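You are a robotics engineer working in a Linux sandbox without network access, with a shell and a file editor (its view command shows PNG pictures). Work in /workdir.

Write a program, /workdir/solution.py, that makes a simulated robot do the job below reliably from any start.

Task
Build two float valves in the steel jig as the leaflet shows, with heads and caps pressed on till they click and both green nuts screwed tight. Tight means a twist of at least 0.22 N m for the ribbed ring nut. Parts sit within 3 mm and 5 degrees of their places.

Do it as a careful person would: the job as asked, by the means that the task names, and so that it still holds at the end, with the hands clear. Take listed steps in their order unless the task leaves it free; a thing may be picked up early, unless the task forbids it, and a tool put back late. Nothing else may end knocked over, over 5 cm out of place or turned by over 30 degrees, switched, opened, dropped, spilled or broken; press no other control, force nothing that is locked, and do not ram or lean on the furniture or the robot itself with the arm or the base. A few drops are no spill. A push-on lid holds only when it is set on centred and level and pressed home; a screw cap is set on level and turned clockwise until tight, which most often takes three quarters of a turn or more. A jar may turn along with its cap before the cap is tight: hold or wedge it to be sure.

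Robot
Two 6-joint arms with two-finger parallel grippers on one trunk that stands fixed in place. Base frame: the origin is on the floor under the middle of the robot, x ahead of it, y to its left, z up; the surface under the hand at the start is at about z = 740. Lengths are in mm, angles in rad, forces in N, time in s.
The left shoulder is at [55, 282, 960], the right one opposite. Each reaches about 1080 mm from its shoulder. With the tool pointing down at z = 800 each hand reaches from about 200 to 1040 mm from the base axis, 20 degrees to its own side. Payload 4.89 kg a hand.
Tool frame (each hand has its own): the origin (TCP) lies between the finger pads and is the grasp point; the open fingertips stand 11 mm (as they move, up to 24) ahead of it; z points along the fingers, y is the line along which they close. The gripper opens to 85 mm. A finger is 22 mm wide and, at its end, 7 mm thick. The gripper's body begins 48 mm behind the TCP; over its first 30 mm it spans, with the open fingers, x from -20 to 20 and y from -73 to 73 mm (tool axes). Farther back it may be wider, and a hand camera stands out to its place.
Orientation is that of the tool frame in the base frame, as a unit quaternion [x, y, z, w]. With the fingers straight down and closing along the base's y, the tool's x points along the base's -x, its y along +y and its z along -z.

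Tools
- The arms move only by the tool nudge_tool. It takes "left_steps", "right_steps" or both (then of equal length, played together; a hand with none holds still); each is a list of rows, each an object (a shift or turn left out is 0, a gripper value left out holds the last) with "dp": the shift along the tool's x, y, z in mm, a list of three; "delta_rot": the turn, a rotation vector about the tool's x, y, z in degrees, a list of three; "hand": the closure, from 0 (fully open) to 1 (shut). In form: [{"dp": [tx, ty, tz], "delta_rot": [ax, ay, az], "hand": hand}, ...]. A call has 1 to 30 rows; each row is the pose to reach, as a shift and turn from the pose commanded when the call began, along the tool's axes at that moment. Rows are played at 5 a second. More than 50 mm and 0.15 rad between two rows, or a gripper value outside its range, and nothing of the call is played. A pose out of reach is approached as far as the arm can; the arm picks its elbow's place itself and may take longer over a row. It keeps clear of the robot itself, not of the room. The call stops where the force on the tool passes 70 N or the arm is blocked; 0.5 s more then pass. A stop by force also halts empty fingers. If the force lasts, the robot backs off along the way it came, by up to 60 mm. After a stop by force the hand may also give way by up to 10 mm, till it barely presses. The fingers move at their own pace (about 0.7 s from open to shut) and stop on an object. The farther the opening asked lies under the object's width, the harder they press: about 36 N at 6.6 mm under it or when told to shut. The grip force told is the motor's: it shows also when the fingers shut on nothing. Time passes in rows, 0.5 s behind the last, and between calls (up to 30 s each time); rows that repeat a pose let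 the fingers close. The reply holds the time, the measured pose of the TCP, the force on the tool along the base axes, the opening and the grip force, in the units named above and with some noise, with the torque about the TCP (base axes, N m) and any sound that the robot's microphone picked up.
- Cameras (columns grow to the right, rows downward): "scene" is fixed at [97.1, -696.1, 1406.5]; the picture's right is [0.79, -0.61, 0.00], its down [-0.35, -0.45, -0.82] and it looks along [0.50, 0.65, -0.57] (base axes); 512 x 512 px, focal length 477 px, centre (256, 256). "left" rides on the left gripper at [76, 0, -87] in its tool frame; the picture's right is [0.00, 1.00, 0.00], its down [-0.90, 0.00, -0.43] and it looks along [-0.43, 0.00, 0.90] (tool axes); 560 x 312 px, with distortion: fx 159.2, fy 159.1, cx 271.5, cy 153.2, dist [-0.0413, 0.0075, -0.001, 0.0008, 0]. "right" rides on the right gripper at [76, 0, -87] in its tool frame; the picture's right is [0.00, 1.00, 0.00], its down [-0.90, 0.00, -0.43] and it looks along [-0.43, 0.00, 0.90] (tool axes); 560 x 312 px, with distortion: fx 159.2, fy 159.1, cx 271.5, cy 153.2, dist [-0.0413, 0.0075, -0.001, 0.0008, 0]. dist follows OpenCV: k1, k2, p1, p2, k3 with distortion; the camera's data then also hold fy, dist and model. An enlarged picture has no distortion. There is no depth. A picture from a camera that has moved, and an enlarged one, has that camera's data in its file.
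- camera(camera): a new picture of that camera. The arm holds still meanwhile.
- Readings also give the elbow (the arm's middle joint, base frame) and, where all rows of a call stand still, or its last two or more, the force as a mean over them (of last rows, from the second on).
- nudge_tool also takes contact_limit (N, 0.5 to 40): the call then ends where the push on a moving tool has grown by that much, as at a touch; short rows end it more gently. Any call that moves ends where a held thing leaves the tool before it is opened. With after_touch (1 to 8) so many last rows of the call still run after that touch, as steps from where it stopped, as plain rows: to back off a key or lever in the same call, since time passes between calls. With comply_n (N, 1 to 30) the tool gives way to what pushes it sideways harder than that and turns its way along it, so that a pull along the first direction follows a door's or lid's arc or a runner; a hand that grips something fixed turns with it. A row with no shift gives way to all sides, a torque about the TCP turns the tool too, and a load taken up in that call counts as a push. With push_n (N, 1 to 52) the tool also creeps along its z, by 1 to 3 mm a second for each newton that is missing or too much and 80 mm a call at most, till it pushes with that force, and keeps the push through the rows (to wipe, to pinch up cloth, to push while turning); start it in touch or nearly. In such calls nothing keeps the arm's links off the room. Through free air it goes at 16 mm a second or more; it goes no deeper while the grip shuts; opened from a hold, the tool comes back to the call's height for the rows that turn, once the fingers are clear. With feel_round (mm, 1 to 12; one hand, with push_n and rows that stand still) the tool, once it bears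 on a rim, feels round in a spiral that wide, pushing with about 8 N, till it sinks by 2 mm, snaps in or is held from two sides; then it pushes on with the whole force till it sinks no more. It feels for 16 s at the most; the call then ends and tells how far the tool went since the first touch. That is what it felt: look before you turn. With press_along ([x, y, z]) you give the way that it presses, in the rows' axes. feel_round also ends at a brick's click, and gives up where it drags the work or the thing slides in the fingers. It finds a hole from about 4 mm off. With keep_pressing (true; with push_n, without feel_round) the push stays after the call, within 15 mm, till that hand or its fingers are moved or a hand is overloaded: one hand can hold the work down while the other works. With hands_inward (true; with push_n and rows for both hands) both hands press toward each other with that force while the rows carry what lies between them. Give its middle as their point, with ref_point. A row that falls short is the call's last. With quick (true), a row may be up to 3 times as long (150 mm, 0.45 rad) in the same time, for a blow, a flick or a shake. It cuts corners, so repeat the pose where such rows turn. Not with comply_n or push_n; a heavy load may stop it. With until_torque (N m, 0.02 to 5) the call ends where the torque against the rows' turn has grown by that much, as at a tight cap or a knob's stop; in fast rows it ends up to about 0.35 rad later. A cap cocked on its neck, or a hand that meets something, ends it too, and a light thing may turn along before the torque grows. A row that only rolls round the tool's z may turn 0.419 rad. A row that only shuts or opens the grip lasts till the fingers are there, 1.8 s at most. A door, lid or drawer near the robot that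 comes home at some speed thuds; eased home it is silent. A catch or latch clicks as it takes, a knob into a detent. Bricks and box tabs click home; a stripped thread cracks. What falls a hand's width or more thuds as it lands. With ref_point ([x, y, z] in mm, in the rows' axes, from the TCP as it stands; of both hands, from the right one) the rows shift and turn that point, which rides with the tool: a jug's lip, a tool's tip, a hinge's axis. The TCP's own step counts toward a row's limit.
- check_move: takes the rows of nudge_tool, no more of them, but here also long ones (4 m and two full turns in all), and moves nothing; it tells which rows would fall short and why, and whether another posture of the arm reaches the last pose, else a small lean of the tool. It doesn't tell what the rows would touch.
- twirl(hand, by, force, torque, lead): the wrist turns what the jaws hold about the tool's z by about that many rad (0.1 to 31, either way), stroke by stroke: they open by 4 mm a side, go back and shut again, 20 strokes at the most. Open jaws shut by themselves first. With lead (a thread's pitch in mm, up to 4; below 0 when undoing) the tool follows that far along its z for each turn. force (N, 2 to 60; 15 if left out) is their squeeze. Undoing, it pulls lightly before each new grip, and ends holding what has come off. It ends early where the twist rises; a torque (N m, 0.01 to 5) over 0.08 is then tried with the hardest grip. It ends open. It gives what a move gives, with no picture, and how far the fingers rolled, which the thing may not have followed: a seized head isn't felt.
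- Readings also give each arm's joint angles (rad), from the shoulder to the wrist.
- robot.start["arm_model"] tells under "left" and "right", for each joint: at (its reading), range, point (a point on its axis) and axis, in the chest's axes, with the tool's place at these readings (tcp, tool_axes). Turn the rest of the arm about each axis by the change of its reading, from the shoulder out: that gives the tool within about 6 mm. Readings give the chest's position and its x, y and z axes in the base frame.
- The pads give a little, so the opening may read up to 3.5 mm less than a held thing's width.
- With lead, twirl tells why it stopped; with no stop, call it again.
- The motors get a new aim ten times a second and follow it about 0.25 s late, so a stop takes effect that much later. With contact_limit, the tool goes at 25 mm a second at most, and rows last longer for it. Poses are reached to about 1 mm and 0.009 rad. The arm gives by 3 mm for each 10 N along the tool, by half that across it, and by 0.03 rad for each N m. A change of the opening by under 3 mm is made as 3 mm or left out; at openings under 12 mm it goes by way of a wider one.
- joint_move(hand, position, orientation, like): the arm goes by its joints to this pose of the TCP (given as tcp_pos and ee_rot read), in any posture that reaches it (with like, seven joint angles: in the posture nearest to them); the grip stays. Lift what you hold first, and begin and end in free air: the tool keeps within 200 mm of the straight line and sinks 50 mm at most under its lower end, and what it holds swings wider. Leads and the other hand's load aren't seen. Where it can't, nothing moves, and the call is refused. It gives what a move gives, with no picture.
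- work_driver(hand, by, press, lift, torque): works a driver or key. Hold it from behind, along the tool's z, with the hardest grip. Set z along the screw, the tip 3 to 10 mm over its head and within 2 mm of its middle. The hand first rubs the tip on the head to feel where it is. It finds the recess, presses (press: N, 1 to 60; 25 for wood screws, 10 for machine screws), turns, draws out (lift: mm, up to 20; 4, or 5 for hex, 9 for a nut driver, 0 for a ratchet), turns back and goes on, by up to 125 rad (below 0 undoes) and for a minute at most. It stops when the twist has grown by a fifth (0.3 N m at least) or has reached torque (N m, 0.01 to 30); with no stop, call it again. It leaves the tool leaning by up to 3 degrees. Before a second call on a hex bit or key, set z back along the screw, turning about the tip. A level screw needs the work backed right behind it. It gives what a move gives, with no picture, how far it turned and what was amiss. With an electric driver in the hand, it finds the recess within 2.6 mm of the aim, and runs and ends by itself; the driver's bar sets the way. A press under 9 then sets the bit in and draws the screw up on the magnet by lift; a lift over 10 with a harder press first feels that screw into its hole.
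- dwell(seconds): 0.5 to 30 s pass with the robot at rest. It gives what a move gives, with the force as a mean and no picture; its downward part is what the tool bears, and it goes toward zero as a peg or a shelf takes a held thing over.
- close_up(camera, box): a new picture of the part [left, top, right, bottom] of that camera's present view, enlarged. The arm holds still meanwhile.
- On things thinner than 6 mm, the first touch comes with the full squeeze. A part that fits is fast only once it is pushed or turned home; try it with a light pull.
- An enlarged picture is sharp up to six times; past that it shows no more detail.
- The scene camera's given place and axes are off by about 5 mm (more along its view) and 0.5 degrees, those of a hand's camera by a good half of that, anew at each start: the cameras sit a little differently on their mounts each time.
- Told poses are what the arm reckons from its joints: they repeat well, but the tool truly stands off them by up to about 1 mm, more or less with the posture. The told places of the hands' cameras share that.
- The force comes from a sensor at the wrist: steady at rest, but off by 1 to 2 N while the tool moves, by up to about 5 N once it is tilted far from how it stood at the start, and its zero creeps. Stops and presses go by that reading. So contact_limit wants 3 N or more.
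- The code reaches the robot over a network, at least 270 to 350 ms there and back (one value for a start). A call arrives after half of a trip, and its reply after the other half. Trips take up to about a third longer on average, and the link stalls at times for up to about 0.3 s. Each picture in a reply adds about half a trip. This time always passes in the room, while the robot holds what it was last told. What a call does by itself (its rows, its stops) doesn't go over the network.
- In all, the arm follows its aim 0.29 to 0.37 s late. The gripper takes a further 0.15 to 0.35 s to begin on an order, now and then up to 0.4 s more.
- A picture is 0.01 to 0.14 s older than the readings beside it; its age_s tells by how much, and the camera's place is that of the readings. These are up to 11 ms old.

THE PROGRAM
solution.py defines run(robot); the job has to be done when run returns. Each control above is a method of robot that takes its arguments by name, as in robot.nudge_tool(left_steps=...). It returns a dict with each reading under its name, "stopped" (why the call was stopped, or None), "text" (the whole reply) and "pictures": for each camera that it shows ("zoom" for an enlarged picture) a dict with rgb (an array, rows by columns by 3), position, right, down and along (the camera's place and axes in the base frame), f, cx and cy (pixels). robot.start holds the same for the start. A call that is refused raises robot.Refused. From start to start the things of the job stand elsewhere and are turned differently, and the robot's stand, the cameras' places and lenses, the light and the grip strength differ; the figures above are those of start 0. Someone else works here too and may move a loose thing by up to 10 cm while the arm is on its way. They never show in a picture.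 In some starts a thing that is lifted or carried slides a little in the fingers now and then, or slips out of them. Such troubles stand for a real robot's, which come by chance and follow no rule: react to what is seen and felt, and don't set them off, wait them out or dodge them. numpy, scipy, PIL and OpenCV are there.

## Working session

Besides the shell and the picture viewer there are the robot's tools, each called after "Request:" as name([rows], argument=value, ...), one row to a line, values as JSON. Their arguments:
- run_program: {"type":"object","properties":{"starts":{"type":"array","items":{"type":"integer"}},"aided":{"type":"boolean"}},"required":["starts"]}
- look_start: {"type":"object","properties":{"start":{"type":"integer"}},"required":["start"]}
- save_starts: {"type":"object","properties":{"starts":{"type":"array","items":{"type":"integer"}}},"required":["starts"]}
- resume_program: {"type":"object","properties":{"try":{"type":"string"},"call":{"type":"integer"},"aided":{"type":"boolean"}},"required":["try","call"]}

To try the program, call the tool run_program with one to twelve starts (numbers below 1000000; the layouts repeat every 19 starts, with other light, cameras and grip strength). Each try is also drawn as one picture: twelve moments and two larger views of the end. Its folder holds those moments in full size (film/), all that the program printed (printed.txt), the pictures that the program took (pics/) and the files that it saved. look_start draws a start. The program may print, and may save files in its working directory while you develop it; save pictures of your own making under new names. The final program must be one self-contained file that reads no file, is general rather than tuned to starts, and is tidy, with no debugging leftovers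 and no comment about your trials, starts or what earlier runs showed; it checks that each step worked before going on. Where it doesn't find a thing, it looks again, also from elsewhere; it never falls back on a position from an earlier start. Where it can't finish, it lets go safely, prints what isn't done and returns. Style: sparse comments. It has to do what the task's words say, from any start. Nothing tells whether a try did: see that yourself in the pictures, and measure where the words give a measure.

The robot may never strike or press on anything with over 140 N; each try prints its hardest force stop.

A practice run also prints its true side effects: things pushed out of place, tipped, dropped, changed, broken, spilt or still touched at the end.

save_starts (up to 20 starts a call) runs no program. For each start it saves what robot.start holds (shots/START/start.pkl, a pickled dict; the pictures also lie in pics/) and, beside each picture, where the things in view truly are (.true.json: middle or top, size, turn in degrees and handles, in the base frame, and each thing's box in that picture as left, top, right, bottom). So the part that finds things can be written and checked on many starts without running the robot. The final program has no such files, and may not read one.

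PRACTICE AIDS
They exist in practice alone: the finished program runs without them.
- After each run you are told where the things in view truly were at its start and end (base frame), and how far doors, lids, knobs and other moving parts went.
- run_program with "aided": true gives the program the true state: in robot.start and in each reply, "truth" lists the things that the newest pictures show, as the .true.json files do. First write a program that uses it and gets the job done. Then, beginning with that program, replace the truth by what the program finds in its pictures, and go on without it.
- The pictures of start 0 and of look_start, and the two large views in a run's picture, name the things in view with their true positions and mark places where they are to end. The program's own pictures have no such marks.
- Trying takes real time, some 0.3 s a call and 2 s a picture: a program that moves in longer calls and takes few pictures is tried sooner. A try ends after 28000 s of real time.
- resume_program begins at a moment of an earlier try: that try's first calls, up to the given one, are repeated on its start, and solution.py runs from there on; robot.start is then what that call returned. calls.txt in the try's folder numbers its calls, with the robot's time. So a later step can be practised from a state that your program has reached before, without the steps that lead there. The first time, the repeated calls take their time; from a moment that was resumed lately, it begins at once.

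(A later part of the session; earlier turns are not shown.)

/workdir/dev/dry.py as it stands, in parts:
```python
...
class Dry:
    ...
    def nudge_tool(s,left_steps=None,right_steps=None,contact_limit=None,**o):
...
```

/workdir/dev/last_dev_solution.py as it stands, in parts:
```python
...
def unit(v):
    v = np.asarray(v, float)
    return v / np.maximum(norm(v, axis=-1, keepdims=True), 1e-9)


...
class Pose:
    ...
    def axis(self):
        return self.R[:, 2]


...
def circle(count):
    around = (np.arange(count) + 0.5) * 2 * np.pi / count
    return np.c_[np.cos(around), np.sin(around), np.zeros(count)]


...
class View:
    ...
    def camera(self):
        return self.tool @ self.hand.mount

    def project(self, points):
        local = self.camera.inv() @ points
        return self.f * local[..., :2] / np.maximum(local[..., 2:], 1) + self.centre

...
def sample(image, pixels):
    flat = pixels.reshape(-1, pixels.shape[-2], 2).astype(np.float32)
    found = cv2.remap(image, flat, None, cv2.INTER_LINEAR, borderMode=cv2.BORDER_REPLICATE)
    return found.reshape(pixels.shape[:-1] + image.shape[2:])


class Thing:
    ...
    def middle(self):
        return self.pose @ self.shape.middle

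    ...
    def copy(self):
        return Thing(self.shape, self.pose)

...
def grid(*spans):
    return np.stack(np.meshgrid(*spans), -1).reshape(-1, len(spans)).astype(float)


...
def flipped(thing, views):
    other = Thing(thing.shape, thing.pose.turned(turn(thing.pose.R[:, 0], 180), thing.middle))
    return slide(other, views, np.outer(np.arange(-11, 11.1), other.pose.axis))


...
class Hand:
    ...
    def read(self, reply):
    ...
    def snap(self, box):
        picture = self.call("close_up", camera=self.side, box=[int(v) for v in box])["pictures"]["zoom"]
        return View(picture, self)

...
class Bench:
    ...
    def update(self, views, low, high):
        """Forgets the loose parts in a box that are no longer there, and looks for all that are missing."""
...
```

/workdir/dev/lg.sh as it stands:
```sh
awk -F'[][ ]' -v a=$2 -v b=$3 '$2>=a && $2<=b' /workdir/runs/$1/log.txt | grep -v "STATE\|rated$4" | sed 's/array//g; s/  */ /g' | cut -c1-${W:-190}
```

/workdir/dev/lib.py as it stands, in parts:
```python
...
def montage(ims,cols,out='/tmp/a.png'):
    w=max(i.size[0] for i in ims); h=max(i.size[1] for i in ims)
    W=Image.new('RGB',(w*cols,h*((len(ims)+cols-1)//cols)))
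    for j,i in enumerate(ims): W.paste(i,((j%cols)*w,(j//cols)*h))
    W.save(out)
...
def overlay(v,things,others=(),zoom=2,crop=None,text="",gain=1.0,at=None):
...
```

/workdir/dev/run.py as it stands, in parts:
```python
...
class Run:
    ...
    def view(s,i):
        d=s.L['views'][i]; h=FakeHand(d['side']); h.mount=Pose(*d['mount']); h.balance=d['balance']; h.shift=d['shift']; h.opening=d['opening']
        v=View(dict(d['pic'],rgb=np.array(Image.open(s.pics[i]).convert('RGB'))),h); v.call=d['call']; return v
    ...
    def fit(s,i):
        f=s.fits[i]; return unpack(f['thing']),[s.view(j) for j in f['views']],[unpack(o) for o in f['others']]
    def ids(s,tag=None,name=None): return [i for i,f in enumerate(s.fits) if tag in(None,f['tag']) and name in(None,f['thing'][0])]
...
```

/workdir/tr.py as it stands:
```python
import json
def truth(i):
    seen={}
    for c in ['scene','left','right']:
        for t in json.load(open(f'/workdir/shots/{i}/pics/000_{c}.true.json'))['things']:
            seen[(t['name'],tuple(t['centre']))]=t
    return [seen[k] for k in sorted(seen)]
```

Request:
resume_program(try="025_start5", call=851, aided=true)

```text
start 5: the program ran to its end; ended at 1689 s after 21 calls; force stops 0; side effects: iv hood2 is still touched; picture: runs/029_start5/film.png
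truly, at the start (base frame, mm): riser tube middle [800.0, 398.0, 831.0], turned -147.0 degrees; height collar middle [654.0, 301.0, 758.0], turned 104.0 degrees; float guard middle [768.0, 288.0, 764.0], turned -90.0 degrees; ring float middle [803.0, 192.0, 771.0], turned -72.0 degrees; inlet filter middle [522.0, 222.0, 748.0], turned -78.0 degrees; rubber diaphragm middle [590.0, 436.0, 747.0], turned 66.0 degrees; pilot insert middle [595.0, 316.0, 759.0], turned -90.0 degrees; riser tube middle [807.0, -174.0, 831.0], turned -3.0 degrees; height collar middle [681.0, -215.0, 758.0], turned 0.0 degrees; float guard middle [821.0, -267.0, 762.0], turned 37.0 degrees; ring float middle [802.0, -378.0, 771.0], turned 74.0 degrees; inlet filter middle [629.0, -416.0, 748.0], turned -176.0 degrees; rubber diaphragm middle [595.0, -172.0, 759.0], turned -90.0 degrees; pilot insert middle [595.0, -234.0, 759.0], turned -90.0 degrees; spout head middle [666.0, 151.0, 765.0], turned 90.0 degrees; ribbed ring nut middle [656.0, 380.0, 754.0], turned -16.0 degrees
truly, at the end (base frame, mm): riser tube middle [660.0, 70.0, 842.0], turned -151.0 degrees; height collar middle [660.0, 70.0, 818.0], turned 102.0 degrees; float guard middle [660.0, 69.0, 848.0], turned -90.0 degrees; ring float middle [660.0, 70.0, 859.0], turned -73.0 degrees; pilot insert middle [661.0, 69.0, 970.0], turned -91.0 degrees; riser tube middle [660.0, -50.0, 842.0], turned 29.0 degrees; height collar middle [660.0, -49.0, 818.0], turned -5.0 degrees; float guard middle [661.0, -50.0, 848.0], turned 37.0 degrees; ring float middle [661.0, -51.0, 859.0], turned 74.0 degrees; pilot insert middle [662.0, -51.0, 970.0], turned -94.0 degrees; spout head middle [660.0, 63.0, 935.0], turned -92.0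 degrees; ribbed ring nut middle [660.0, 69.0, 960.0], turned -28.0 degrees; dust cap middle [589.0, 232.0, 754.0], turned 0.0 degrees; spout head middle [660.0, -58.0, 935.0], turned -92.0 degrees; ribbed ring nut middle [661.0, -51.0, 960.0], turned 54.0 degrees; dust cap middle [662.0, -51.0, 979.0], turned -13.0 degrees
    [('tube', 0.0, 0.0, 0), ('collar', 0.0, 0.0, 0), ('guard', 0.0, 0.0, 0), ('float', 0.0, -1.0, 0), ('insert', 2.0, 0.0, 3), ('head', 0.0, -7.0, 3), ('nut', 2.0, -1.0, 3), ('cap', 3.0, 0.0, 3)]
move [659.5 -51.4 992. ] F [1.5 0.6 3.2] open 28.4
    [('tube', -1.0, 0.0, 1), ('collar', -1.0, 0.0, 1), ('guard', -1.0, -1.0, 1), ('float', -1.0, -1.0, 1), ('insert', -1.0, -1.0, 2), ('head', -2.0, -8.0, 2), ('nut', -1.0, -1.0, 2), ('cap', 0.0, -1.0, 3)]
open [658.9 -51.3 990.8] F [ 0.8 -0.4  0.8] open 42.3
    [('tube', 0.0, 0.0, 0), ('collar', 0.0, 1.0, 0), ('guard', 1.0, 0.0, 0), ('float', 1.0, 0.0, 0), ('insert', 3.0, 0.0, 3), ('head', 1.0, -7.0, 3), ('nut', 2.0, 0.0, 3), ('cap', 4.0, 0.0, 3)]
shut [659.2 -51.3 992.2] F [ 0.6 -0.5  2.9] open 28.4
move [656.7 -51.4 992.3] F [1.5 0.  2.9] open 28.4
    [('tube', -1.0, -1.0, 1), ('collar', -1.0, 0.0, 1), ('guard', 0.0, -1.0, 1), ('float', -1.0, -1.0, 1), ('insert', 1.0, -1.0, 2), ('head', -1.0, -8.0, 2), ('nut', 0.0, -1.0, 2), ('cap', 1.0, -1.0, 3)]
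open [656.4 -51.6 990.6] F [ 0.3 -0.7  0.7] open 42.3
    [('tube', 0.0, 0.0, 0), ('collar', 0.0, 0.0, 0), ('guard', 0.0, -1.0, 0), ('float', 0.0, -1.0, 0), ('insert', 3.0, 0.0, 3), ('head', 1.0, -7.0, 3), ('nut', 2.0, 0.0, 3), ('cap', 3.0, 0.0, 3)]
shut [656.4 -51.3 991.9] F [-0.1 -0.3  2.9] open 28.4
move [659.1 -49.  992.1] F [-1.  -1.7  4.5] open 28.4
    [('tube', 1.0, 1.0, 1), ('collar', 1.0, 1.0, 1), ('guard', 2.0, 1.0, 1), ('float', 2.0, 1.0, 1), ('insert', 5.0, 1.0, 3), ('head', 3.0, -6.0, 3), ('nut', 5.0, 1.0, 3), ('cap', 6.0, 1.0, 3)]
open [659.  -49.1 992.1] F [0.4 0.  0.2] open 42.3
    [('tube', 0.0, 0.0, 0), ('collar', 0.0, 1.0, 0), ('guard', 1.0, 0.0, 0), ('float', 1.0, 0.0, 0), ('insert', 2.0, 0.0, 2), ('head', 0.0, -7.0, 2), ('nut', 2.0, 0.0, 2), ('cap', 2.0, 0.0, 2)]
shut [659.  -49.2 992.2] F [ 0.2 -0.4  0.1] open 28.4
move [658.8 -51.1 992.1] F [-0.1 -0.1  3. ] open 28.4
    [('tube', 0.0, 0.0, 0), ('collar', 0.0, 1.0, 0), ('guard', 1.0, 0.0, 0), ('float', 1.0, 0.0, 0), ('insert', 2.0, 0.0, 2), ('head', 0.0, -7.0, 2), ('nut', 1.0, -1.0, 2), ('cap', 2.0, -1.0, 2)]
open [659.2 -51.2 991. ] F [-0.1  0.   0. ] open 42.3
    [('tube', 0.0, 0.0, 0), ('collar', 0.0, 1.0, 0), ('guard', 1.0, 0.0, 0), ('float', 1.0, 0.0, 0), ('insert', 2.0, 0.0, 2), ('head', 0.0, -7.0, 2), ('nut', 1.0, 0.0, 2), ('cap', 2.0, 0.0, 2)]
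shut [659.2 -50.9 991.7] F [ 0.5 -0.2  2.3] open 28.4
```

```bash
cd /workdir && cat > solution.py <<'EOF'
import numpy as np
from scipy.spatial.transform import Rotation as Ro
np.set_printoptions(precision=1, suppress=True, linewidth=200)
def run(robot):
    S = {'r': robot.start}
    def say(tag, r):
        S['r'] = r
        print(tag, np.array(r['right_tcp_pos']), 'F', np.array(r['right_wrist_force']), 'open', r['right_opening'])
    def truth():
        T = robot.camera(camera='scene')['truth']
        T = T if isinstance(T, list) else [t for v in T.values() for t in v]
        print('   ', [(t['name'].split()[-1], round(t['centre'][0] - 660), round(t['centre'][1] + 50), t['tilt']) for t in T if abs(t['centre'][1] + 50) < 15 and abs(t['centre'][0] - 660) < 15 and t['name'].split()[-1] in ('tube', 'nut', 'cap', 'insert')])
    A = {'p': np.array([661.2, -51.4, 991.1]), 'R': np.diag([-1., 1, -1])}
    def go(p, yaw, w):
        R = Ro.from_euler('z', yaw, degrees=True).as_matrix() @ np.diag([-1., 1, -1])
        dp, rv = A['R'].T @ (np.array(p) - A['p']), Ro.from_matrix(A['R'].T @ R).as_rotvec(degrees=True)
        n = int(max(np.linalg.norm(dp) / 12, np.linalg.norm(rv) / 8)) + 1
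        rows = [{'dp': (dp * t).tolist(), 'delta_rot': (rv * t).tolist(), 'hand': 1 - w / 85} for t in list(np.arange(1, n + 1) / n) + [1]]
        A.update(p=np.array(p), R=R)
        return robot.nudge_tool(right_steps=rows)
    c = [661.2, -50.9]
    go(A['p'], 0, 62); go([*c, 1030], 0, 62); truth()
    for yaw in (90, 0, 90):
        go([*c, 1030], yaw, 62); go([*c, 976], yaw, 62)
        say('shut %d' % yaw, go([*c, 976], yaw, 37)); truth()
        go([*c, 976], yaw, 62); go([*c, 1030], yaw, 62); truth()
EOF
```

```text
(no output)
```

Request:
resume_program(try="025_start5", call=851, aided=true)

```text
start 5: the program ran to its end; ended at 1705 s after 24 calls; force stops 0; side effects: none; picture: runs/030_start5/film.png
truly, at the start (base frame, mm): riser tube middle [800.0, 398.0, 831.0], turned -147.0 degrees; height collar middle [654.0, 301.0, 758.0], turned 104.0 degrees; float guard middle [768.0, 288.0, 764.0], turned -90.0 degrees; ring float middle [803.0, 192.0, 771.0], turned -72.0 degrees; inlet filter middle [522.0, 222.0, 748.0], turned -78.0 degrees; rubber diaphragm middle [590.0, 436.0, 747.0], turned 66.0 degrees; pilot insert middle [595.0, 316.0, 759.0], turned -90.0 degrees; riser tube middle [807.0, -174.0, 831.0], turned -3.0 degrees; height collar middle [681.0, -215.0, 758.0], turned 0.0 degrees; float guard middle [821.0, -267.0, 762.0], turned 37.0 degrees; ring float middle [802.0, -378.0, 771.0], turned 74.0 degrees; inlet filter middle [629.0, -416.0, 748.0], turned -176.0 degrees; rubber diaphragm middle [595.0, -172.0, 759.0], turned -90.0 degrees; pilot insert middle [595.0, -234.0, 759.0], turned -90.0 degrees; spout head middle [666.0, 151.0, 765.0], turned 90.0 degrees; ribbed ring nut middle [656.0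, 380.0, 754.0], turned -16.0 degrees
truly, at the end (base frame, mm): riser tube middle [660.0, 70.0, 842.0], turned -151.0 degrees; height collar middle [660.0, 70.0, 818.0], turned 102.0 degrees; float guard middle [660.0, 69.0, 848.0], turned -90.0 degrees; ring float middle [660.0, 70.0, 859.0], turned -73.0 degrees; pilot insert middle [661.0, 69.0, 970.0], turned -91.0 degrees; riser tube middle [660.0, -50.0, 842.0], turned 27.0 degrees; height collar middle [660.0, -50.0, 818.0], turned -7.0 degrees; float guard middle [660.0, -50.0, 848.0], turned 36.0 degrees; ring float middle [660.0, -50.0, 859.0], turned 73.0 degrees; pilot insert middle [662.0, -50.0, 969.0], turned -95.0 degrees; spout head middle [660.0, 63.0, 935.0], turned -92.0 degrees; ribbed ring nut middle [661.0, 69.0, 960.0], turned -28.0 degrees; dust cap middle [589.0, 232.0, 754.0], turned 0.0 degrees; spout head middle [660.0, -57.0, 935.0], turned -94.0 degrees; ribbed ring nut middle [662.0, -50.0, 960.0], turned 52.0 degrees; dust cap middle [663.0, -50.0, 979.0], turned -14.0 degrees
    [('tube', 0, 0, 0), ('insert', 3, 0, 3), ('nut', 2, 0, 3), ('cap', 3, 0, 3)]
shut 90 [660.9 -50.9 975.7] F [ 1.2 -0.2  1. ] open 49.6
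    [('tube', 0, 0, 0), ('insert', 1, 0, 2), ('nut', 1, 0, 2), ('cap', 2, 0, 2)]
    [('tube', 0, 0, 0), ('insert', 3, 0, 3), ('nut', 2, 0, 3), ('cap', 3, 0, 3)]
shut 0 [661.  -50.9 975.9] F [0.3 0.  0.9] open 49.6
    [('tube', 0, 0, 0), ('insert', 3, 0, 3), ('nut', 2, 0, 3), ('cap', 3, 0, 3)]
    [('tube', 0, 0, 0), ('insert', 3, 0, 3), ('nut', 2, 0, 3), ('cap', 3, 0, 3)]
shut 90 [661.  -50.8 975.9] F [ 0.6 -0.9  1.5] open 49.6
    [('tube', -1, 0, 0), ('insert', 1, 0, 2), ('nut', 1, 0, 2), ('cap', 2, 0, 2)]
    [('tube', 0, 0, 0), ('insert', 2, 0, 3), ('nut', 2, 0, 3), ('cap', 3, 0, 3)]
```

```bash
cd /workdir && grep -n "inspect \(head\|diaphragm\|insert\|nut\|cap\) \(left\|right\)\|set on \(head\|nut\|insert\|cap\)\|\] mate\|snap\|twirl\|spout \(left\|right\)\|swivel" runs/025_start5/log.txt | sed 's/array//g; s/  */ /g' | cut -c1-170 | tail -52
```

```text
75:[143 236s] mate [659. 70.3 800. ] [659.1 70.2 799.9]
96:[170 280s] mate [659.1 -50. 927. ] [659.1 -50.2 927. ]
117:[204 338s] mate [659.4 70.2 927. ] [658.8 69.9 927. ]
137:[234 388s] mate [658.8 69.9 927. ] [658.9 70.1 926.9]
158:[266 443s] mate [659.1 -50.2 927. ] [658.8 -50.2 926.9]
178:[299 498s] mate [658.8 -50.2 926.9] [658.8 -50.3 926.8]
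199:[333 556s] mate [658.9 70.1 926.9] [659.1 70.1 926.9]
231:[383 647s] mate [659.1 70.1 926.9] [659. 70.1 926.8]
262:[436 740s] mate [658.8 -50.3 926.8] [659.1 -50. 926.8]
282:[469 793s] mate [659.1 -50. 926.8] [658.9 -49.9 926.7]
285:[475 805s] set on head right bottom [659.6 -50. 913.6] seat 909 drop -2.0 [-0.3 -0.8 0.9]
286:[476 810s] reply right [659.9 -48.9 970. ] F [-0.3 -0.4 0.9] open 40.8 stopped in row 20 (right hand): the force on the tool changed by as much as was asked; the comm
290:[482 818s] inspect head right [-0.1 -0.2 -0.1] 0.65 free [ 0.1 0. -0.5] 1.23 0.69
363:[588 1022s] mate [659. 70.1 926.8] [658.9 70.2 926.8]
366:[595 1036s] set on head left bottom [659.2 70. 913.5] seat 909 drop -2.0 [ 0.3 -0.4 0.6]
367:[596 1041s] reply left [658.7 69.8 969.8] F [ 1.1 -0.1 1.5] open 40.8 stopped in row 20 (left hand): the force on the tool changed by as much as was asked; the comman
371:[602 1049s] inspect head left [-0.2 -0.1 -0.1] 0.61 free [ 0.4 -0.1 -1.3] 0.39 0.7
376:[606 1056s] spout left 0.77 lead 94.59
382:[611 1069s] spout right -0.01 lead 96.45
396:[631 1104s] mate [659.2 -50.3 961. ] [658.8 -50.2 960.9]
402:[644 1124s] inspect diaphragm right [-1. 0. -0.] 0.82 free [ 0. -0. -0.2] 0.53 0.82
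417:[665 1157s] mate [659.2 70.2 961. ] [658.7 70. 960.9]
423:[678 1178s] inspect diaphragm left [-0.7 0.5 -0. ] 0.76 free [ 0. -0. -0.3] 1.16 0.76
438:[696 1207s] mate [658.8 -50.2 960.9] [658.7 -50.2 960.8]
440:[703 1220s] set on insert right bottom [658.1 -49.4 955. ] seat 956 drop -2.0 [-0.1 -0.4 2.2]
444:[709 1227s] inspect insert right [-0.3 0.2 0. ] 0.76 free [ 0. -0.1 -0.1] 1.29 0.77
459:[727 1254s] mate [658.7 70. 960.9] [658.9 69.9 960.8]
461:[734 1267s] set on insert left bottom [659.2 69.9 955.3] seat 956 drop -2.0 [ 1.4 -0.1 3.6]
465:[740 1275s] inspect insert left [ 0.5 0. -0. ] 0.69 free [ 0. 0. -0.3] 1.02 0.78
479:[759 1304s] mate [659.3 69.9 983. ] [658.9 69.7 983. ]
482:[763 1314s] set on nut left bottom [659.1 70.1 956.6] seat 952 drop -2.0 [1. 0.1 0.8]
484:[771 1375s] twirl 12.01 False [660.4 69.4 979.8] [ 1. 11. -3.] 55.6
486:[772 1426s] twirl 7.12 True [660. 68.5 979.4] [ 1. -1. -2.] 55.6
491:[781 1442s] inspect nut left [ 0.5 -0.2 0. ] 0.6 free [-0. -0. 0.1] 1.5 0.6
506:[802 1477s] mate [658.4 -50. 983. ] [658.5 -49.9 983. ]
509:[805 1485s] set on nut right bottom [659.4 -49.4 957.5] seat 952 drop -2.0 [ 0.2 -0.5 1. ]
511:[813 1555s] twirl 12.01 False [659.2 -50.1 980.3] [5. 1. 2.] 55.3
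513:[814 1597s] twirl 6.79 True [659.3 -49.7 978.4] [8. 7. 1.] 55.3
518:[823 1613s] inspect nut right [ 0.8 -0.7 -0. ] 0.66 free [ 0.1 0. -0.2] 1.04 0.68
532:[843 1644s] mate [658.5 -49.9 983. ] [660. -50.3 983.1]
534:[850 1656s] set on cap right bottom [660. -50.3 973.1] seat 971 drop -2.0 [ 0.3 -0.3 8.2]
535:[851 1662s] reply right [661.4 -49.9 991.4] F [1.3 0. 3.8] open 28.4 stopped in row 23 (right hand): the force on the tool changed by as much as was asked; the comman
539:[857 1670s] inspect cap right [ 0. -0.8 0. ] 0.14 free [-1. 2.3 6.5] 5.5 0.15
544:[861 1674s] inspect cap right [-0.2 -0.4 -0. ] 0.09 free [-0.7 1.9 6.4] 4.73 0.12
568:[889 1718s] mate [658.9 69.7 983. ] [660.3 69.4 983.2]
570:[892 1724s] set on cap left bottom [659.7 69.2 972.6] seat 971 drop -2.0 [-0.2 0.2 7.4]
571:[893 1730s] reply left [663.1 69.1 991.6] F [0.4 0.5 1.5] open 28.7 stopped in row 23 (left hand): the force on the tool changed by as much as was asked; the commande
575:[899 1738s] inspect cap left [ 1.2 -0.7 0.1] 0.52 free [-0.1 0. 0.4] 0.85 0.53
649:[1008 1918s] mate [660. -50.3 983.1] [656.3 -49.2 983.1]
651:[1015 1931s] set on cap right bottom [660.4 -50.1 968.9] seat 971 drop -2.0 [-0.2 -0.4 0.6]
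656:[1027 1966s] inspect cap right [ 0.7 -0.2 0. ] 0.07 free [0.5 1.5 3.7] 3.84 0.07
660:[1031 1971s] inspect cap right [ 0.7 -0.2 0. ] 0.04 free [0.3 1.8 4.6] 4.27 0.06
```

```bash
cd /workdir && cat > dev/raw.py <<'EOF'
import numpy as np
from scipy.spatial.transform import Rotation as Ro
np.set_printoptions(precision=1, suppress=True, linewidth=200)
DOWN = np.diag([-1., 1, -1])
def rot(ax, d): return Ro.from_euler(ax, d, degrees=True).as_matrix()
class Raw:
    def __init__(s, robot, side, axis):
        s.robot, s.side, s.axis = robot, side, axis
        s.take(robot.start); s.sync()
    def take(s, r):
        s.r = r; s.pos = np.array(r[s.side + '_tcp_pos']); s.rot = Ro.from_quat(r[s.side + '_ee_rot']).as_matrix(); s.F = np.array(r[s.side + '_wrist_force'])
    def sync(s): s.p, s.R = s.pos, s.rot
    def say(s, tag=''):
        r = s.r; print(tag, s.pos, 'lean', np.degrees(s.rot[:2, 2]), 'F', s.F, 'T', np.array(r[s.side + '_wrist_torque']) * 100, 'open', r[s.side + '_opening'], (r.get('stopped') or '')[:18], r.get('heard') or '')
    def truth(s, tag=''):
        T = s.robot.camera(camera='scene')['truth']
        T = T if isinstance(T, list) else [t for v in T.values() for t in v]
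        print('   ', tag, [(t['name'].split()[-1], round(t['centre'][0] - s.axis[0]), round(t['centre'][1] - s.axis[1]), t['tilt']) for t in T if np.hypot(*(np.array(t['centre'][:2]) - s.axis)) < 15 and t['name'].split()[-1] in ('tube', 'nut', 'cap', 'insert')])
    def go(s, p, R=None, w=None, step=12, **k):
        R = s.R if R is None else R
        dp, rv = s.R.T @ (np.array(p) - s.p), Ro.from_matrix(s.R.T @ R).as_rotvec(degrees=True)
        n = int(max(np.linalg.norm(dp) / step, np.linalg.norm(rv) / 8)) + 1
        rows = [{'dp': (dp * t).tolist(), 'delta_rot': (rv * t).tolist(), **({} if w is None else {'hand': 1 - w / 85})} for t in list(np.arange(1, n + 1) / n) + [1]]
        s.p, s.R = np.array(p, float), R
        s.take(s.robot.nudge_tool(**{s.side + '_steps': rows}, **k))
        if s.r['stopped']: s.sync()
        return s
EOF
cat dev/raw.py - > solution.py <<'EOF'
def run(robot):
    a = Raw(robot, 'right', (660, -50))
    a.p = np.array([661.2, -51.4, 991.1])
    c = np.array([661.2, -50.9, 0]); Z = np.array([0, 0, 1.]); R = rot('z', 90) @ DOWN
    a.go(a.p, DOWN, 62).go(c + 1030 * Z).go(c + 1030 * Z, R); a.truth()
    for d, lean in ((-4, 0), (-6, -3), (-8, -5)):
        a.go(c + 976 * Z, R).go(a.p, R, 37)
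        a.go(c + 976 * Z + [d, 0, 0], rot('y', lean) @ R, step=2).say((d, lean)); a.truth('held')
        a.go(c + 976 * Z, R, step=2).go(a.p, R, 62).go(c + 1030 * Z); a.truth('free')
EOF
```

```text
(no output)
```

Request:
resume_program(try="025_start5", call=851, aided=true)

```text
start 5: the program ran to its end; ended at 1709 s after 28 calls; force stops 0; side effects: none; picture: runs/031_start5/film.png
truly, at the start (base frame, mm): riser tube middle [800.0, 398.0, 831.0], turned -147.0 degrees; height collar middle [654.0, 301.0, 758.0], turned 104.0 degrees; float guard middle [768.0, 288.0, 764.0], turned -90.0 degrees; ring float middle [803.0, 192.0, 771.0], turned -72.0 degrees; inlet filter middle [522.0, 222.0, 748.0], turned -78.0 degrees; rubber diaphragm middle [590.0, 436.0, 747.0], turned 66.0 degrees; pilot insert middle [595.0, 316.0, 759.0], turned -90.0 degrees; riser tube middle [807.0, -174.0, 831.0], turned -3.0 degrees; height collar middle [681.0, -215.0, 758.0], turned 0.0 degrees; float guard middle [821.0, -267.0, 762.0], turned 37.0 degrees; ring float middle [802.0, -378.0, 771.0], turned 74.0 degrees; inlet filter middle [629.0, -416.0, 748.0], turned -176.0 degrees; rubber diaphragm middle [595.0, -172.0, 759.0], turned -90.0 degrees; pilot insert middle [595.0, -234.0, 759.0], turned -90.0 degrees; spout head middle [666.0, 151.0, 765.0], turned 90.0 degrees; ribbed ring nut middle [656.0, 380.0, 754.0], turned -16.0 degrees
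truly, at the end (base frame, mm): riser tube middle [660.0, 70.0, 842.0], turned -151.0 degrees; height collar middle [660.0, 70.0, 818.0], turned 102.0 degrees; float guard middle [660.0, 69.0, 848.0], turned -90.0 degrees; ring float middle [660.0, 70.0, 859.0], turned -73.0 degrees; pilot insert middle [661.0, 69.0, 970.0], turned -91.0 degrees; riser tube middle [660.0, -50.0, 842.0], turned 28.0 degrees; height collar middle [660.0, -50.0, 818.0], turned -6.0 degrees; float guard middle [660.0, -50.0, 848.0], turned 36.0 degrees; ring float middle [660.0, -51.0, 859.0], turned 73.0 degrees; pilot insert middle [662.0, -50.0, 970.0], turned -95.0 degrees; spout head middle [660.0, 63.0, 935.0], turned -92.0 degrees; ribbed ring nut middle [660.0, 69.0, 960.0], turned -28.0 degrees; dust cap middle [589.0, 232.0, 754.0], turned 0.0 degrees; spout head middle [660.0, -57.0, 935.0], turned -94.0 degrees; ribbed ring nut middle [661.0, -50.0, 960.0], turned 53.0 degrees; dust cap middle [662.0, -50.0, 979.0], turned -14.0 degrees
     [('tube', 0, 0, 0), ('insert', 3, 0, 3), ('nut', 2, 0, 3), ('cap', 3, 0, 3)]
(-4, 0) [657.8 -50.7 976. ] lean [-0.1 -0.2] F [ 1.8 -0.5  1.1] T [  1. -18.   2.] open 49.6  
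    held [('tube', -2, 0, 2), ('insert', -2, 0, 2), ('nut', -2, 0, 2), ('cap', -1, 0, 2)]
    free [('tube', 0, 0, 0), ('insert', 3, 0, 3), ('nut', 2, 0, 3), ('cap', 3, 0, 3)]
(-6, -3) [655.4 -51.  976.5] lean [ 2.2 -0.2] F [ 0.7 -0.5  0.8] T [ 8. 18.  3.] open 49.6  
    held [('tube', -2, 0, 2), ('insert', -4, 0, 0), ('nut', -4, 0, 0), ('cap', -4, 0, 0)]
    free [('tube', 0, 0, 0), ('insert', 2, 0, 2), ('nut', 2, 0, 2), ('cap', 3, 0, 2)]
(-8, -5) [652.6 -50.3 976. ] lean [ 4.3 -0.2] F [ 0.2 -0.6  0. ] T [10. 13.  3.] open 49.6  
    held [('tube', -2, 0, 2), ('insert', -6, 0, 3), ('nut', -6, 0, 3), ('cap', -7, 0, 3)]
    free [('tube', 0, 0, 0), ('insert', 2, 0, 2), ('nut', 1, 0, 2), ('cap', 2, 0, 2)]
```

```bash
cd /workdir && cat dev/raw.py - > solution.py <<'EOF'
def run(robot):
    a = Raw(robot, 'right', (660, -50)); Z = np.array([0, 0, 1.])
    a.say('start'); a.truth()
    a.go(a.p - 17 * Z, step=4, contact_limit=5).say('touch'); a.truth()
    for k in range(9):
        a.go(a.p - 2 * Z, step=1).say(k); a.truth()
        if a.r.get('heard'): break
    a.go(a.p + 1.5 * Z, w=42); a.go(a.p + 40 * Z); a.truth('free')
EOF
```

```text
(no output)
```

Request:
resume_program(try="025_start5", call=849, aided=true)

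```text
start 5: the program ran to its end; ended at 1671 s after 14 calls; force stops 0; side effects: none; picture: runs/032_start5/film.png
truly, at the start (base frame, mm): riser tube middle [800.0, 398.0, 831.0], turned -147.0 degrees; height collar middle [654.0, 301.0, 758.0], turned 104.0 degrees; float guard middle [768.0, 288.0, 764.0], turned -90.0 degrees; ring float middle [803.0, 192.0, 771.0], turned -72.0 degrees; inlet filter middle [522.0, 222.0, 748.0], turned -78.0 degrees; rubber diaphragm middle [590.0, 436.0, 747.0], turned 66.0 degrees; pilot insert middle [595.0, 316.0, 759.0], turned -90.0 degrees; riser tube middle [807.0, -174.0, 831.0], turned -3.0 degrees; height collar middle [681.0, -215.0, 758.0], turned 0.0 degrees; float guard middle [821.0, -267.0, 762.0], turned 37.0 degrees; ring float middle [802.0, -378.0, 771.0], turned 74.0 degrees; inlet filter middle [629.0, -416.0, 748.0], turned -176.0 degrees; rubber diaphragm middle [595.0, -172.0, 759.0], turned -90.0 degrees; pilot insert middle [595.0, -234.0, 759.0], turned -90.0 degrees; spout head middle [666.0, 151.0, 765.0], turned 90.0 degrees; ribbed ring nut middle [656.0, 380.0, 754.0], turned -16.0 degrees
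truly, at the end (base frame, mm): riser tube middle [660.0, 70.0, 842.0], turned -151.0 degrees; height collar middle [660.0, 70.0, 818.0], turned 102.0 degrees; float guard middle [660.0, 69.0, 848.0], turned -90.0 degrees; ring float middle [660.0, 70.0, 859.0], turned -73.0 degrees; inlet filter middle [660.0, -51.0, 917.0], turned 76.0 degrees; rubber diaphragm middle [660.0, 70.0, 959.0], turned 70.0 degrees; pilot insert middle [661.0, 69.0, 969.0], turned -91.0 degrees; riser tube middle [660.0, -50.0, 842.0], turned 27.0 degrees; height collar middle [660.0, -50.0, 818.0], turned -7.0 degrees; float guard middle [661.0, -50.0, 848.0], turned 35.0 degrees; ring float middle [661.0, -51.0, 859.0], turned 73.0 degrees; inlet filter middle [660.0, 70.0, 917.0], turned -39.0 degrees; rubber diaphragm middle [661.0, -50.0, 959.0], turned -98.0 degrees; pilot insert middle [661.0, -50.0, 969.0], turned -95.0 degrees; spout head middle [660.0, 63.0, 935.0], turned -92.0 degrees; ribbed ring nut middle [661.0, 69.0, 960.0], turned -28.0 degrees
start [ 660.5  -51.6 1015.2] lean [-0.8  0.2] F [ 0.7 -0.6  0.6] T [ 6. 10.  3.] open 28.7  
     [('tube', 0, 0, 0), ('insert', 1, 0, 1)]
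touch [ 661.1  -51.2 1000.3] lean [-0.8  0.2] F [ 0.1 -0.4  1.2] T [5. 2. 3.] open 28.7 stopped in row 6 ( 
     [('tube', 0, 0, 0), ('insert', 1, 0, 1)]
0 [ 661.   -51.2 1000.2] lean [-0.7  0.3] F [ 0.4 -0.5  4.6] T [7. 8. 4.] open 28.7  
     [('tube', 0, 0, 0), ('insert', 1, 0, 1)]
1 [ 661.1  -51.  1000. ] lean [-0.7  0.3] F [ 0.2 -0.1  8.3] T [ 1. 10.  3.] open 28.7  
     [('tube', 0, 0, 0), ('insert', 1, 0, 1)]
2 [661.4 -51.1 999.9] lean [-0.6  0.5] F [-0.1 -0.2 12.9] T [ 7. 11.  2.] open 28.7  
     [('tube', 0, 0, 0), ('insert', 1, 0, 1)]
3 [661.  -50.9 998.9] lean [-0.6  0.5] F [ 0.  -0.2 14.5] T [ 8. 13.  2.] open 28.7  snap
     [('tube', 0, 0, 0), ('insert', 1, 0, 1)]
    free [('tube', 0, 0, 0), ('insert', 1, 0, 1)]
```

```bash
cd /workdir
W=230 bash dev/lg.sh 025_start8 358 372; echo; W=230 bash dev/lg.sh 025_start3 640 656; cat runs/025_start8/calls.txt | sed -n 363,368p;  cat runs/025_start3/calls.txt | sed -n 648,652p
```

```text
[358 612s] way right [([ 679., -106., 994.])]
[360 614s] way right [([ 679., -196., 994.])]
[362 616s] fit 44 inspect filter [ 659.7 -150.2 917. ] tilt 0.03 support 0.74 latest 0.69
[362 616s] inspect filter right [0.8 0.3 0. ] 0.74 free [-0. 0.1 -0.1] 0.68 0.76
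[362 616s] way right [([ 589., -420., 1050.])]
[363 620s] way left [([747., 30., 834.]), ([747., 30., 821.])]
[365 625s] way left [([747., 30., 874.]), ([657., 28., 874.]), ([657., 28., 822.])]
[366 629s] TROUBLE the left arm was stopped: None
[366 629s] way left [([659., 26., 909.]), ([ 599., -84., 1010.])]
[367 633s] TROUBLE the left arm was stopped: None
[367 633s] way left [([ 589., 240., 1050.])]
[368 636s] way right [([ 538., -201., 1010.])]
[370 639s] way right [([ 538., 19., 1010.])]
[372 642s] way right [([ 598., -91., 1010.])]

[641 1093s] fit 76 locate diaphragm [509.3 -36.1 930.6] tilt 83.03 support 0.34 latest 0.34
[641 1093s] grip left diaphragm side 8 44.8 [504.7 -35.1 945.2] 4.63 4.06
[641 1093s] way left [([504., -31., 999.])]
[648 1104s] fit 77 take diaphragm [509.9 -35.8 929.6] tilt 88.85 support 0.31 latest 0.31
[651 1111s] TROUBLE the right arm was stopped: None
[651 1111s] way right [([433., -82., 973.]), ([ 532., -385., 1090.]), ([ 540., -368., 1050.])]
[652 1118s] way left [([430., 112., 847.]), ([430., 112., 802.])]
[654 1123s] reply left [429. 112.1 772.3] F [-1. 0.4 1.3] open 29.3 stopped in row 7 (left hand): the force on the tool changed by as much as was asked; the commanded pose now li 
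[656 1127s] way left [([430., 112., 837.]), ([ 540., 292., 1050.])]
363 620.1 s nudge_tool
364 624.9 s nudge_tool
365 625.3 s close_up
366 628.6 s nudge_tool
367 633.2 s nudge_tool
368 636.2 s nudge_tool
648 1104.8 s close_up
649 1106.9 s nudge_tool
650 1109.4 s nudge_tool
651 1111.2 s nudge_tool
652 1117.6 s nudge_tool
```

```bash
cd /workdir && cat dev/lib.py | cut -c1-200 | head -70; grep -h "\] *fit.* mate " runs/025_start{17,3,8,5}/log.txt runs/024_start13/log.txt | awk '{for(i=1;i<=NF;i++) if($i=="support") print $6, $(i+1)}' | sort -k1,1 -k2,2n | awk '{a[$1]=a[$1]" "$2} END{for(k in a) print k, a[k]}'
```

```text
import sys,glob,pickle,time
sys.path.insert(0,'/workdir')
from tr import truth
def note(*a): pass
def note_view(v,p): v.picture=p
note_fit=note_reply=note_state=note
exec(''.join(open(f).read()+'\n' for f in sorted(glob.glob('/workdir/src/*.py'))),globals())
np.set_printoptions(precision=2, suppress=True, linewidth=200)
def survey_log(i):
    return pickle.load(open(glob.glob(f'/workdir/runs/01[123]_start{i}/log.pkl')[0],'rb'))
from PIL import Image, ImageDraw
class FakeHand:
    def __init__(s,side): s.side=side; s.mount=MOUNT; s.balance=np.ones(3); s.opening=85; s.shift=np.zeros(3); s.sign=1 if side=='left' else -1
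def views_of(L,hands):
    out=[]
    for l in L:
        h=hands[l['side']]; h.opening=l.get('opening',85); v=View(l['pic'],h); v.tag=l['tag']; v.log=l; out.append(v)
    return out
def survey_views(i):
    hands={s:FakeHand(s) for s in ('left','right')}
    V=views_of(survey_log(i),hands)
    for v in V:
        if v.tag=='mid': v.hand.balance=v.white_balance()
    return hands,V
def run_views(name,start):
    hands,_=survey_views(start)
    return hands,views_of(pickle.load(open(f'/workdir/runs/{name}/log.pkl','rb')),hands)
def montage(ims,cols,out='/tmp/a.png'):
    w=max(i.size[0] for i in ims); h=max(i.size[1] for i in ims)
    W=Image.new('RGB',(w*cols,h*((len(ims)+cols-1)//cols)))
    for j,i in enumerate(ims): W.paste(i,((j%cols)*w,(j//cols)*h))
    W.save(out)
SH=dict(tube=TUBE,collar=COLLAR,guard=GUARD,float=FLOAT,filter=FILTER,head=HEAD,diaph=DIAPHRAGM,diaphragm=DIAPHRAGM,insert=INSERT,nut=NUT,cap=CAP)
def overlay(v,things,others=(),zoom=2,crop=None,text="",gain=1.0,at=None):
    im=Image.fromarray(np.clip(v.rgb*gain,0,255).astype(np.uint8)).resize((int(v.size[0]*zoom),int(v.size[1]*zoom)),Image.BICUBIC); d=ImageDraw.Draw(im)
    for t in things:
        e=Edges(t,v,[o for o in others if o is not t])
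        for (x,y),o in zip((v.project(t.pose@e.points)+0.5)*zoom-0.5,e.outline):
            d.rectangle([round(x),round(y),round(x)+(zoom>1.2),round(y)+(zoom>1.2)],fill=(255,0,255) if o else (0,255,255))
    if crop:
        c=(v.project((things or [at])[0].middle)*zoom).astype(int); c=np.clip(c,crop//2,np.maximum(np.array(im.size)-crop//2,crop//2)); im=im.crop((c[0]-crop//2,c[1]-crop//2,c[0]+crop//2,c[1]+crop//2)
    ImageDraw.Draw(im).text((3,2),text,fill=(255,255,0))
    return im
def calib(hand,W,guess):
    P=np.array([slide(Thing(SOCKET,Pose(guess)),[v],level_shifts(14)).pose.p for v in W])
    A=np.vstack([np.c_[np.eye(2),-v.tool.R[:2,:2]] for v in W])
    x=np.linalg.lstsq(A,P[:,:2].ravel(),rcond=None)[0]
    hand.mount=hand.mount.shifted([*x[2:],0])
    t=Thing(SOCKET,Pose([*x[:2],guess[2]]))
    fit(t,W,reach=4,freedom=(10,10,10,.01,.01,5),remount=hand)
    fit(t,W,reach=1.5,freedom=(10,10,10,.01,.01,5),remount=hand)
    return t
def dims(sets,sig=0.7,mount=False,reach=1.2):
    """sets: list of (thing, views, others). prints dr,dz for each ring/limb"""
    keys={}; rows=[]
    for k,(t,views,others) in enumerate(sets):
        sec=t.shape.section
        for v in views:
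            e=Edges(t,v,others)
            if len(e)<8: continue
            e.match(reach); S,m=e.equations()
            for i,p in enumerate(e.points):
                r=np.hypot(*p[:2]); d=norm(sec-[r,p[2]],axis=1); j=d.argmin()
                rad=t.pose.R@unit([p[0],p[1],0])
                if d[j]<0.01: key=('ring',j); comp=[(key+('r',),S[i,:3]@rad),(key+('z',),S[i,:3]@t.pose.axis)]
                elif abs(e.tangents[i,2])>0.99 and r<=t.shape.radius+.01: comp=[(('limb',round(r,1),'r'),S[i,:3]@rad)]
                else:
                    g='spout' if t.shape is HEAD else 'line'
                    comp=[((g,0,'r'),S[i,:3]@rad),((g,0,'z'),S[i,:3]@t.pose.axis)]
                    if g=='spout': comp.append(((g,0,'bore'),S[i,:3]@(t.pose.R@e.across[i])))
insert  0.21 0.46 0.57 0.62 0.66 0.67 0.67 0.67 0.7 0.7 0.7 0.71 0.72 0.72 0.72 0.73 0.74 0.75 0.76 0.76 0.78
socket  0.55 0.55 0.59 0.61 0.62 0.62 0.64 0.64 0.66 0.67
tube  0.47 0.52 0.53 0.53 0.54 0.55 0.55 0.55 0.56 0.57 0.57 0.57 0.58 0.58 0.59 0.59 0.59 0.59 0.59 0.6 0.6 0.6 0.6 0.6 0.6 0.61 0.61 0.62 0.63 0.63 0.63 0.63 0.63 0.63 0.64 0.64 0.65 0.65 0.66 0.66 0.67 0.67 0.67 0.67 0.68 0.7 0.7 0.71 0.73 0.74
head  0.53 0.54 0.54 0.54 0.54 0.55 0.56 0.56 0.58 0.58 0.58 0.59 0.59 0.59 0.6 0.6 0.61 0.61 0.63 0.63
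```

```bash
cd /workdir && cat > dev/t_pin.py <<'EOF'
exec(open('/workdir/dev/run.py').read())
def pin(disc, views):
    top = Z * disc.shape.height
    spot, ring = top + grid(*[np.arange(-2.4, 2.5, 0.6)] * 2, [0]), top + 5 * circle(16)
    def light(view, points): return sample(view.tones, view.project(disc.pose @ points))[..., 0]
    return [round(float(np.sort(light(view, spot))[-6:].mean() - np.median(light(view, ring))),2) if dot(unit(view.camera.p - disc.top), disc.pose.axis) > 0.2 else None for view in views]
tiles=[]
for name in ('024_start13','025_start17','025_start3','025_start8','025_start5'):
    R=Run(name)
    for i in R.ids('locate','diaphragm'):
        t,V,O=R.fit(i)
        a=fit(t.copy(),V,O,5,freedom=(10,10,5,20,20,30)); b=fit(flipped(a,V),V,O,5,freedom=(10,10,5,20,20,30))
        print(name,i,t.middle.round(),'|',round(a.tilt),round(a.support,2),pin(a,V),'|',round(b.tilt),round(b.support,2),pin(b,V))
        if name=='025_start3': tiles+=[overlay(V[0],[a],O,zoom=1.5,crop=260,text=f'{i} a',gain=1.6),overlay(V[0],[b],O,zoom=1.5,crop=260,text=f'{i} b',gain=1.6)]
montage(tiles,6)
EOF
python dev/t_pin.py
```

```text
024_start13 62 [ 627. -213.  758.] | 1 0.66 [1.32, 1.34, 1.35] | 177 0.66 [None, None, None]
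024_start13 67 [584. 293. 747.] | 0 0.64 [1.35, 1.35, 1.42] | 178 0.66 [None, None, None]
025_start17 71 [576. 413. 753.] | 1 0.64 [1.33, 1.38, 1.4] | 177 0.71 [None, None, None]
025_start17 76 [ 617. -388.  753.] | 1 0.61 [1.3, 1.37, 1.34] | 178 0.62 [None, None, None]
025_start3 68 [467. 308. 747.] | 1 0.62 [1.34, 1.35, 1.36] | 173 0.48 [None, None, None]
025_start3 73 [ 531. -200.  746.] | 147 0.52 [None, None, None] | 38 0.52 [0.05, 0.18, 0.11]
025_start3 76 [509. -36. 931.] | 82 0.31 [None, None, None] | 98 0.43 [None, None, 0.04]
025_start3 78 [400. 128. 755.] | 46 0.65 [0.02, 0.05, 0.06] | 135 0.66 [None, None, None]
025_start3 80 [400. 128. 754.] | 45 0.57 [0.82, 0.62, 0.02] | 135 0.58 [None, None, None]
025_start3 82 [404. 123. 748.] | 136 0.58 [None, None, None] | 45 0.51 [0.06, 0.0, 0.14]
025_start3 85 [502. -96. 965.] | 32 0.45 [1.45, 1.46, 1.47] | 143 0.42 [None, None, None]
025_start8 65 [ 566. -247.  753.] | 1 0.66 [1.26, 1.24, 1.28] | 177 0.71 [None, None, None]
025_start8 70 [567. 350. 747.] | 2 0.64 [1.25, 1.26, 1.29] | 176 0.69 [None, None, None]
025_start5 76 [ 594. -172.  758.] | 0 0.8 [1.37, 1.42, 1.43] | 178 0.83 [None, None, None]
025_start5 81 [589. 436. 747.] | 1 0.67 [1.4, 1.41, 1.44] | 177 0.73 [None, None, None]
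```

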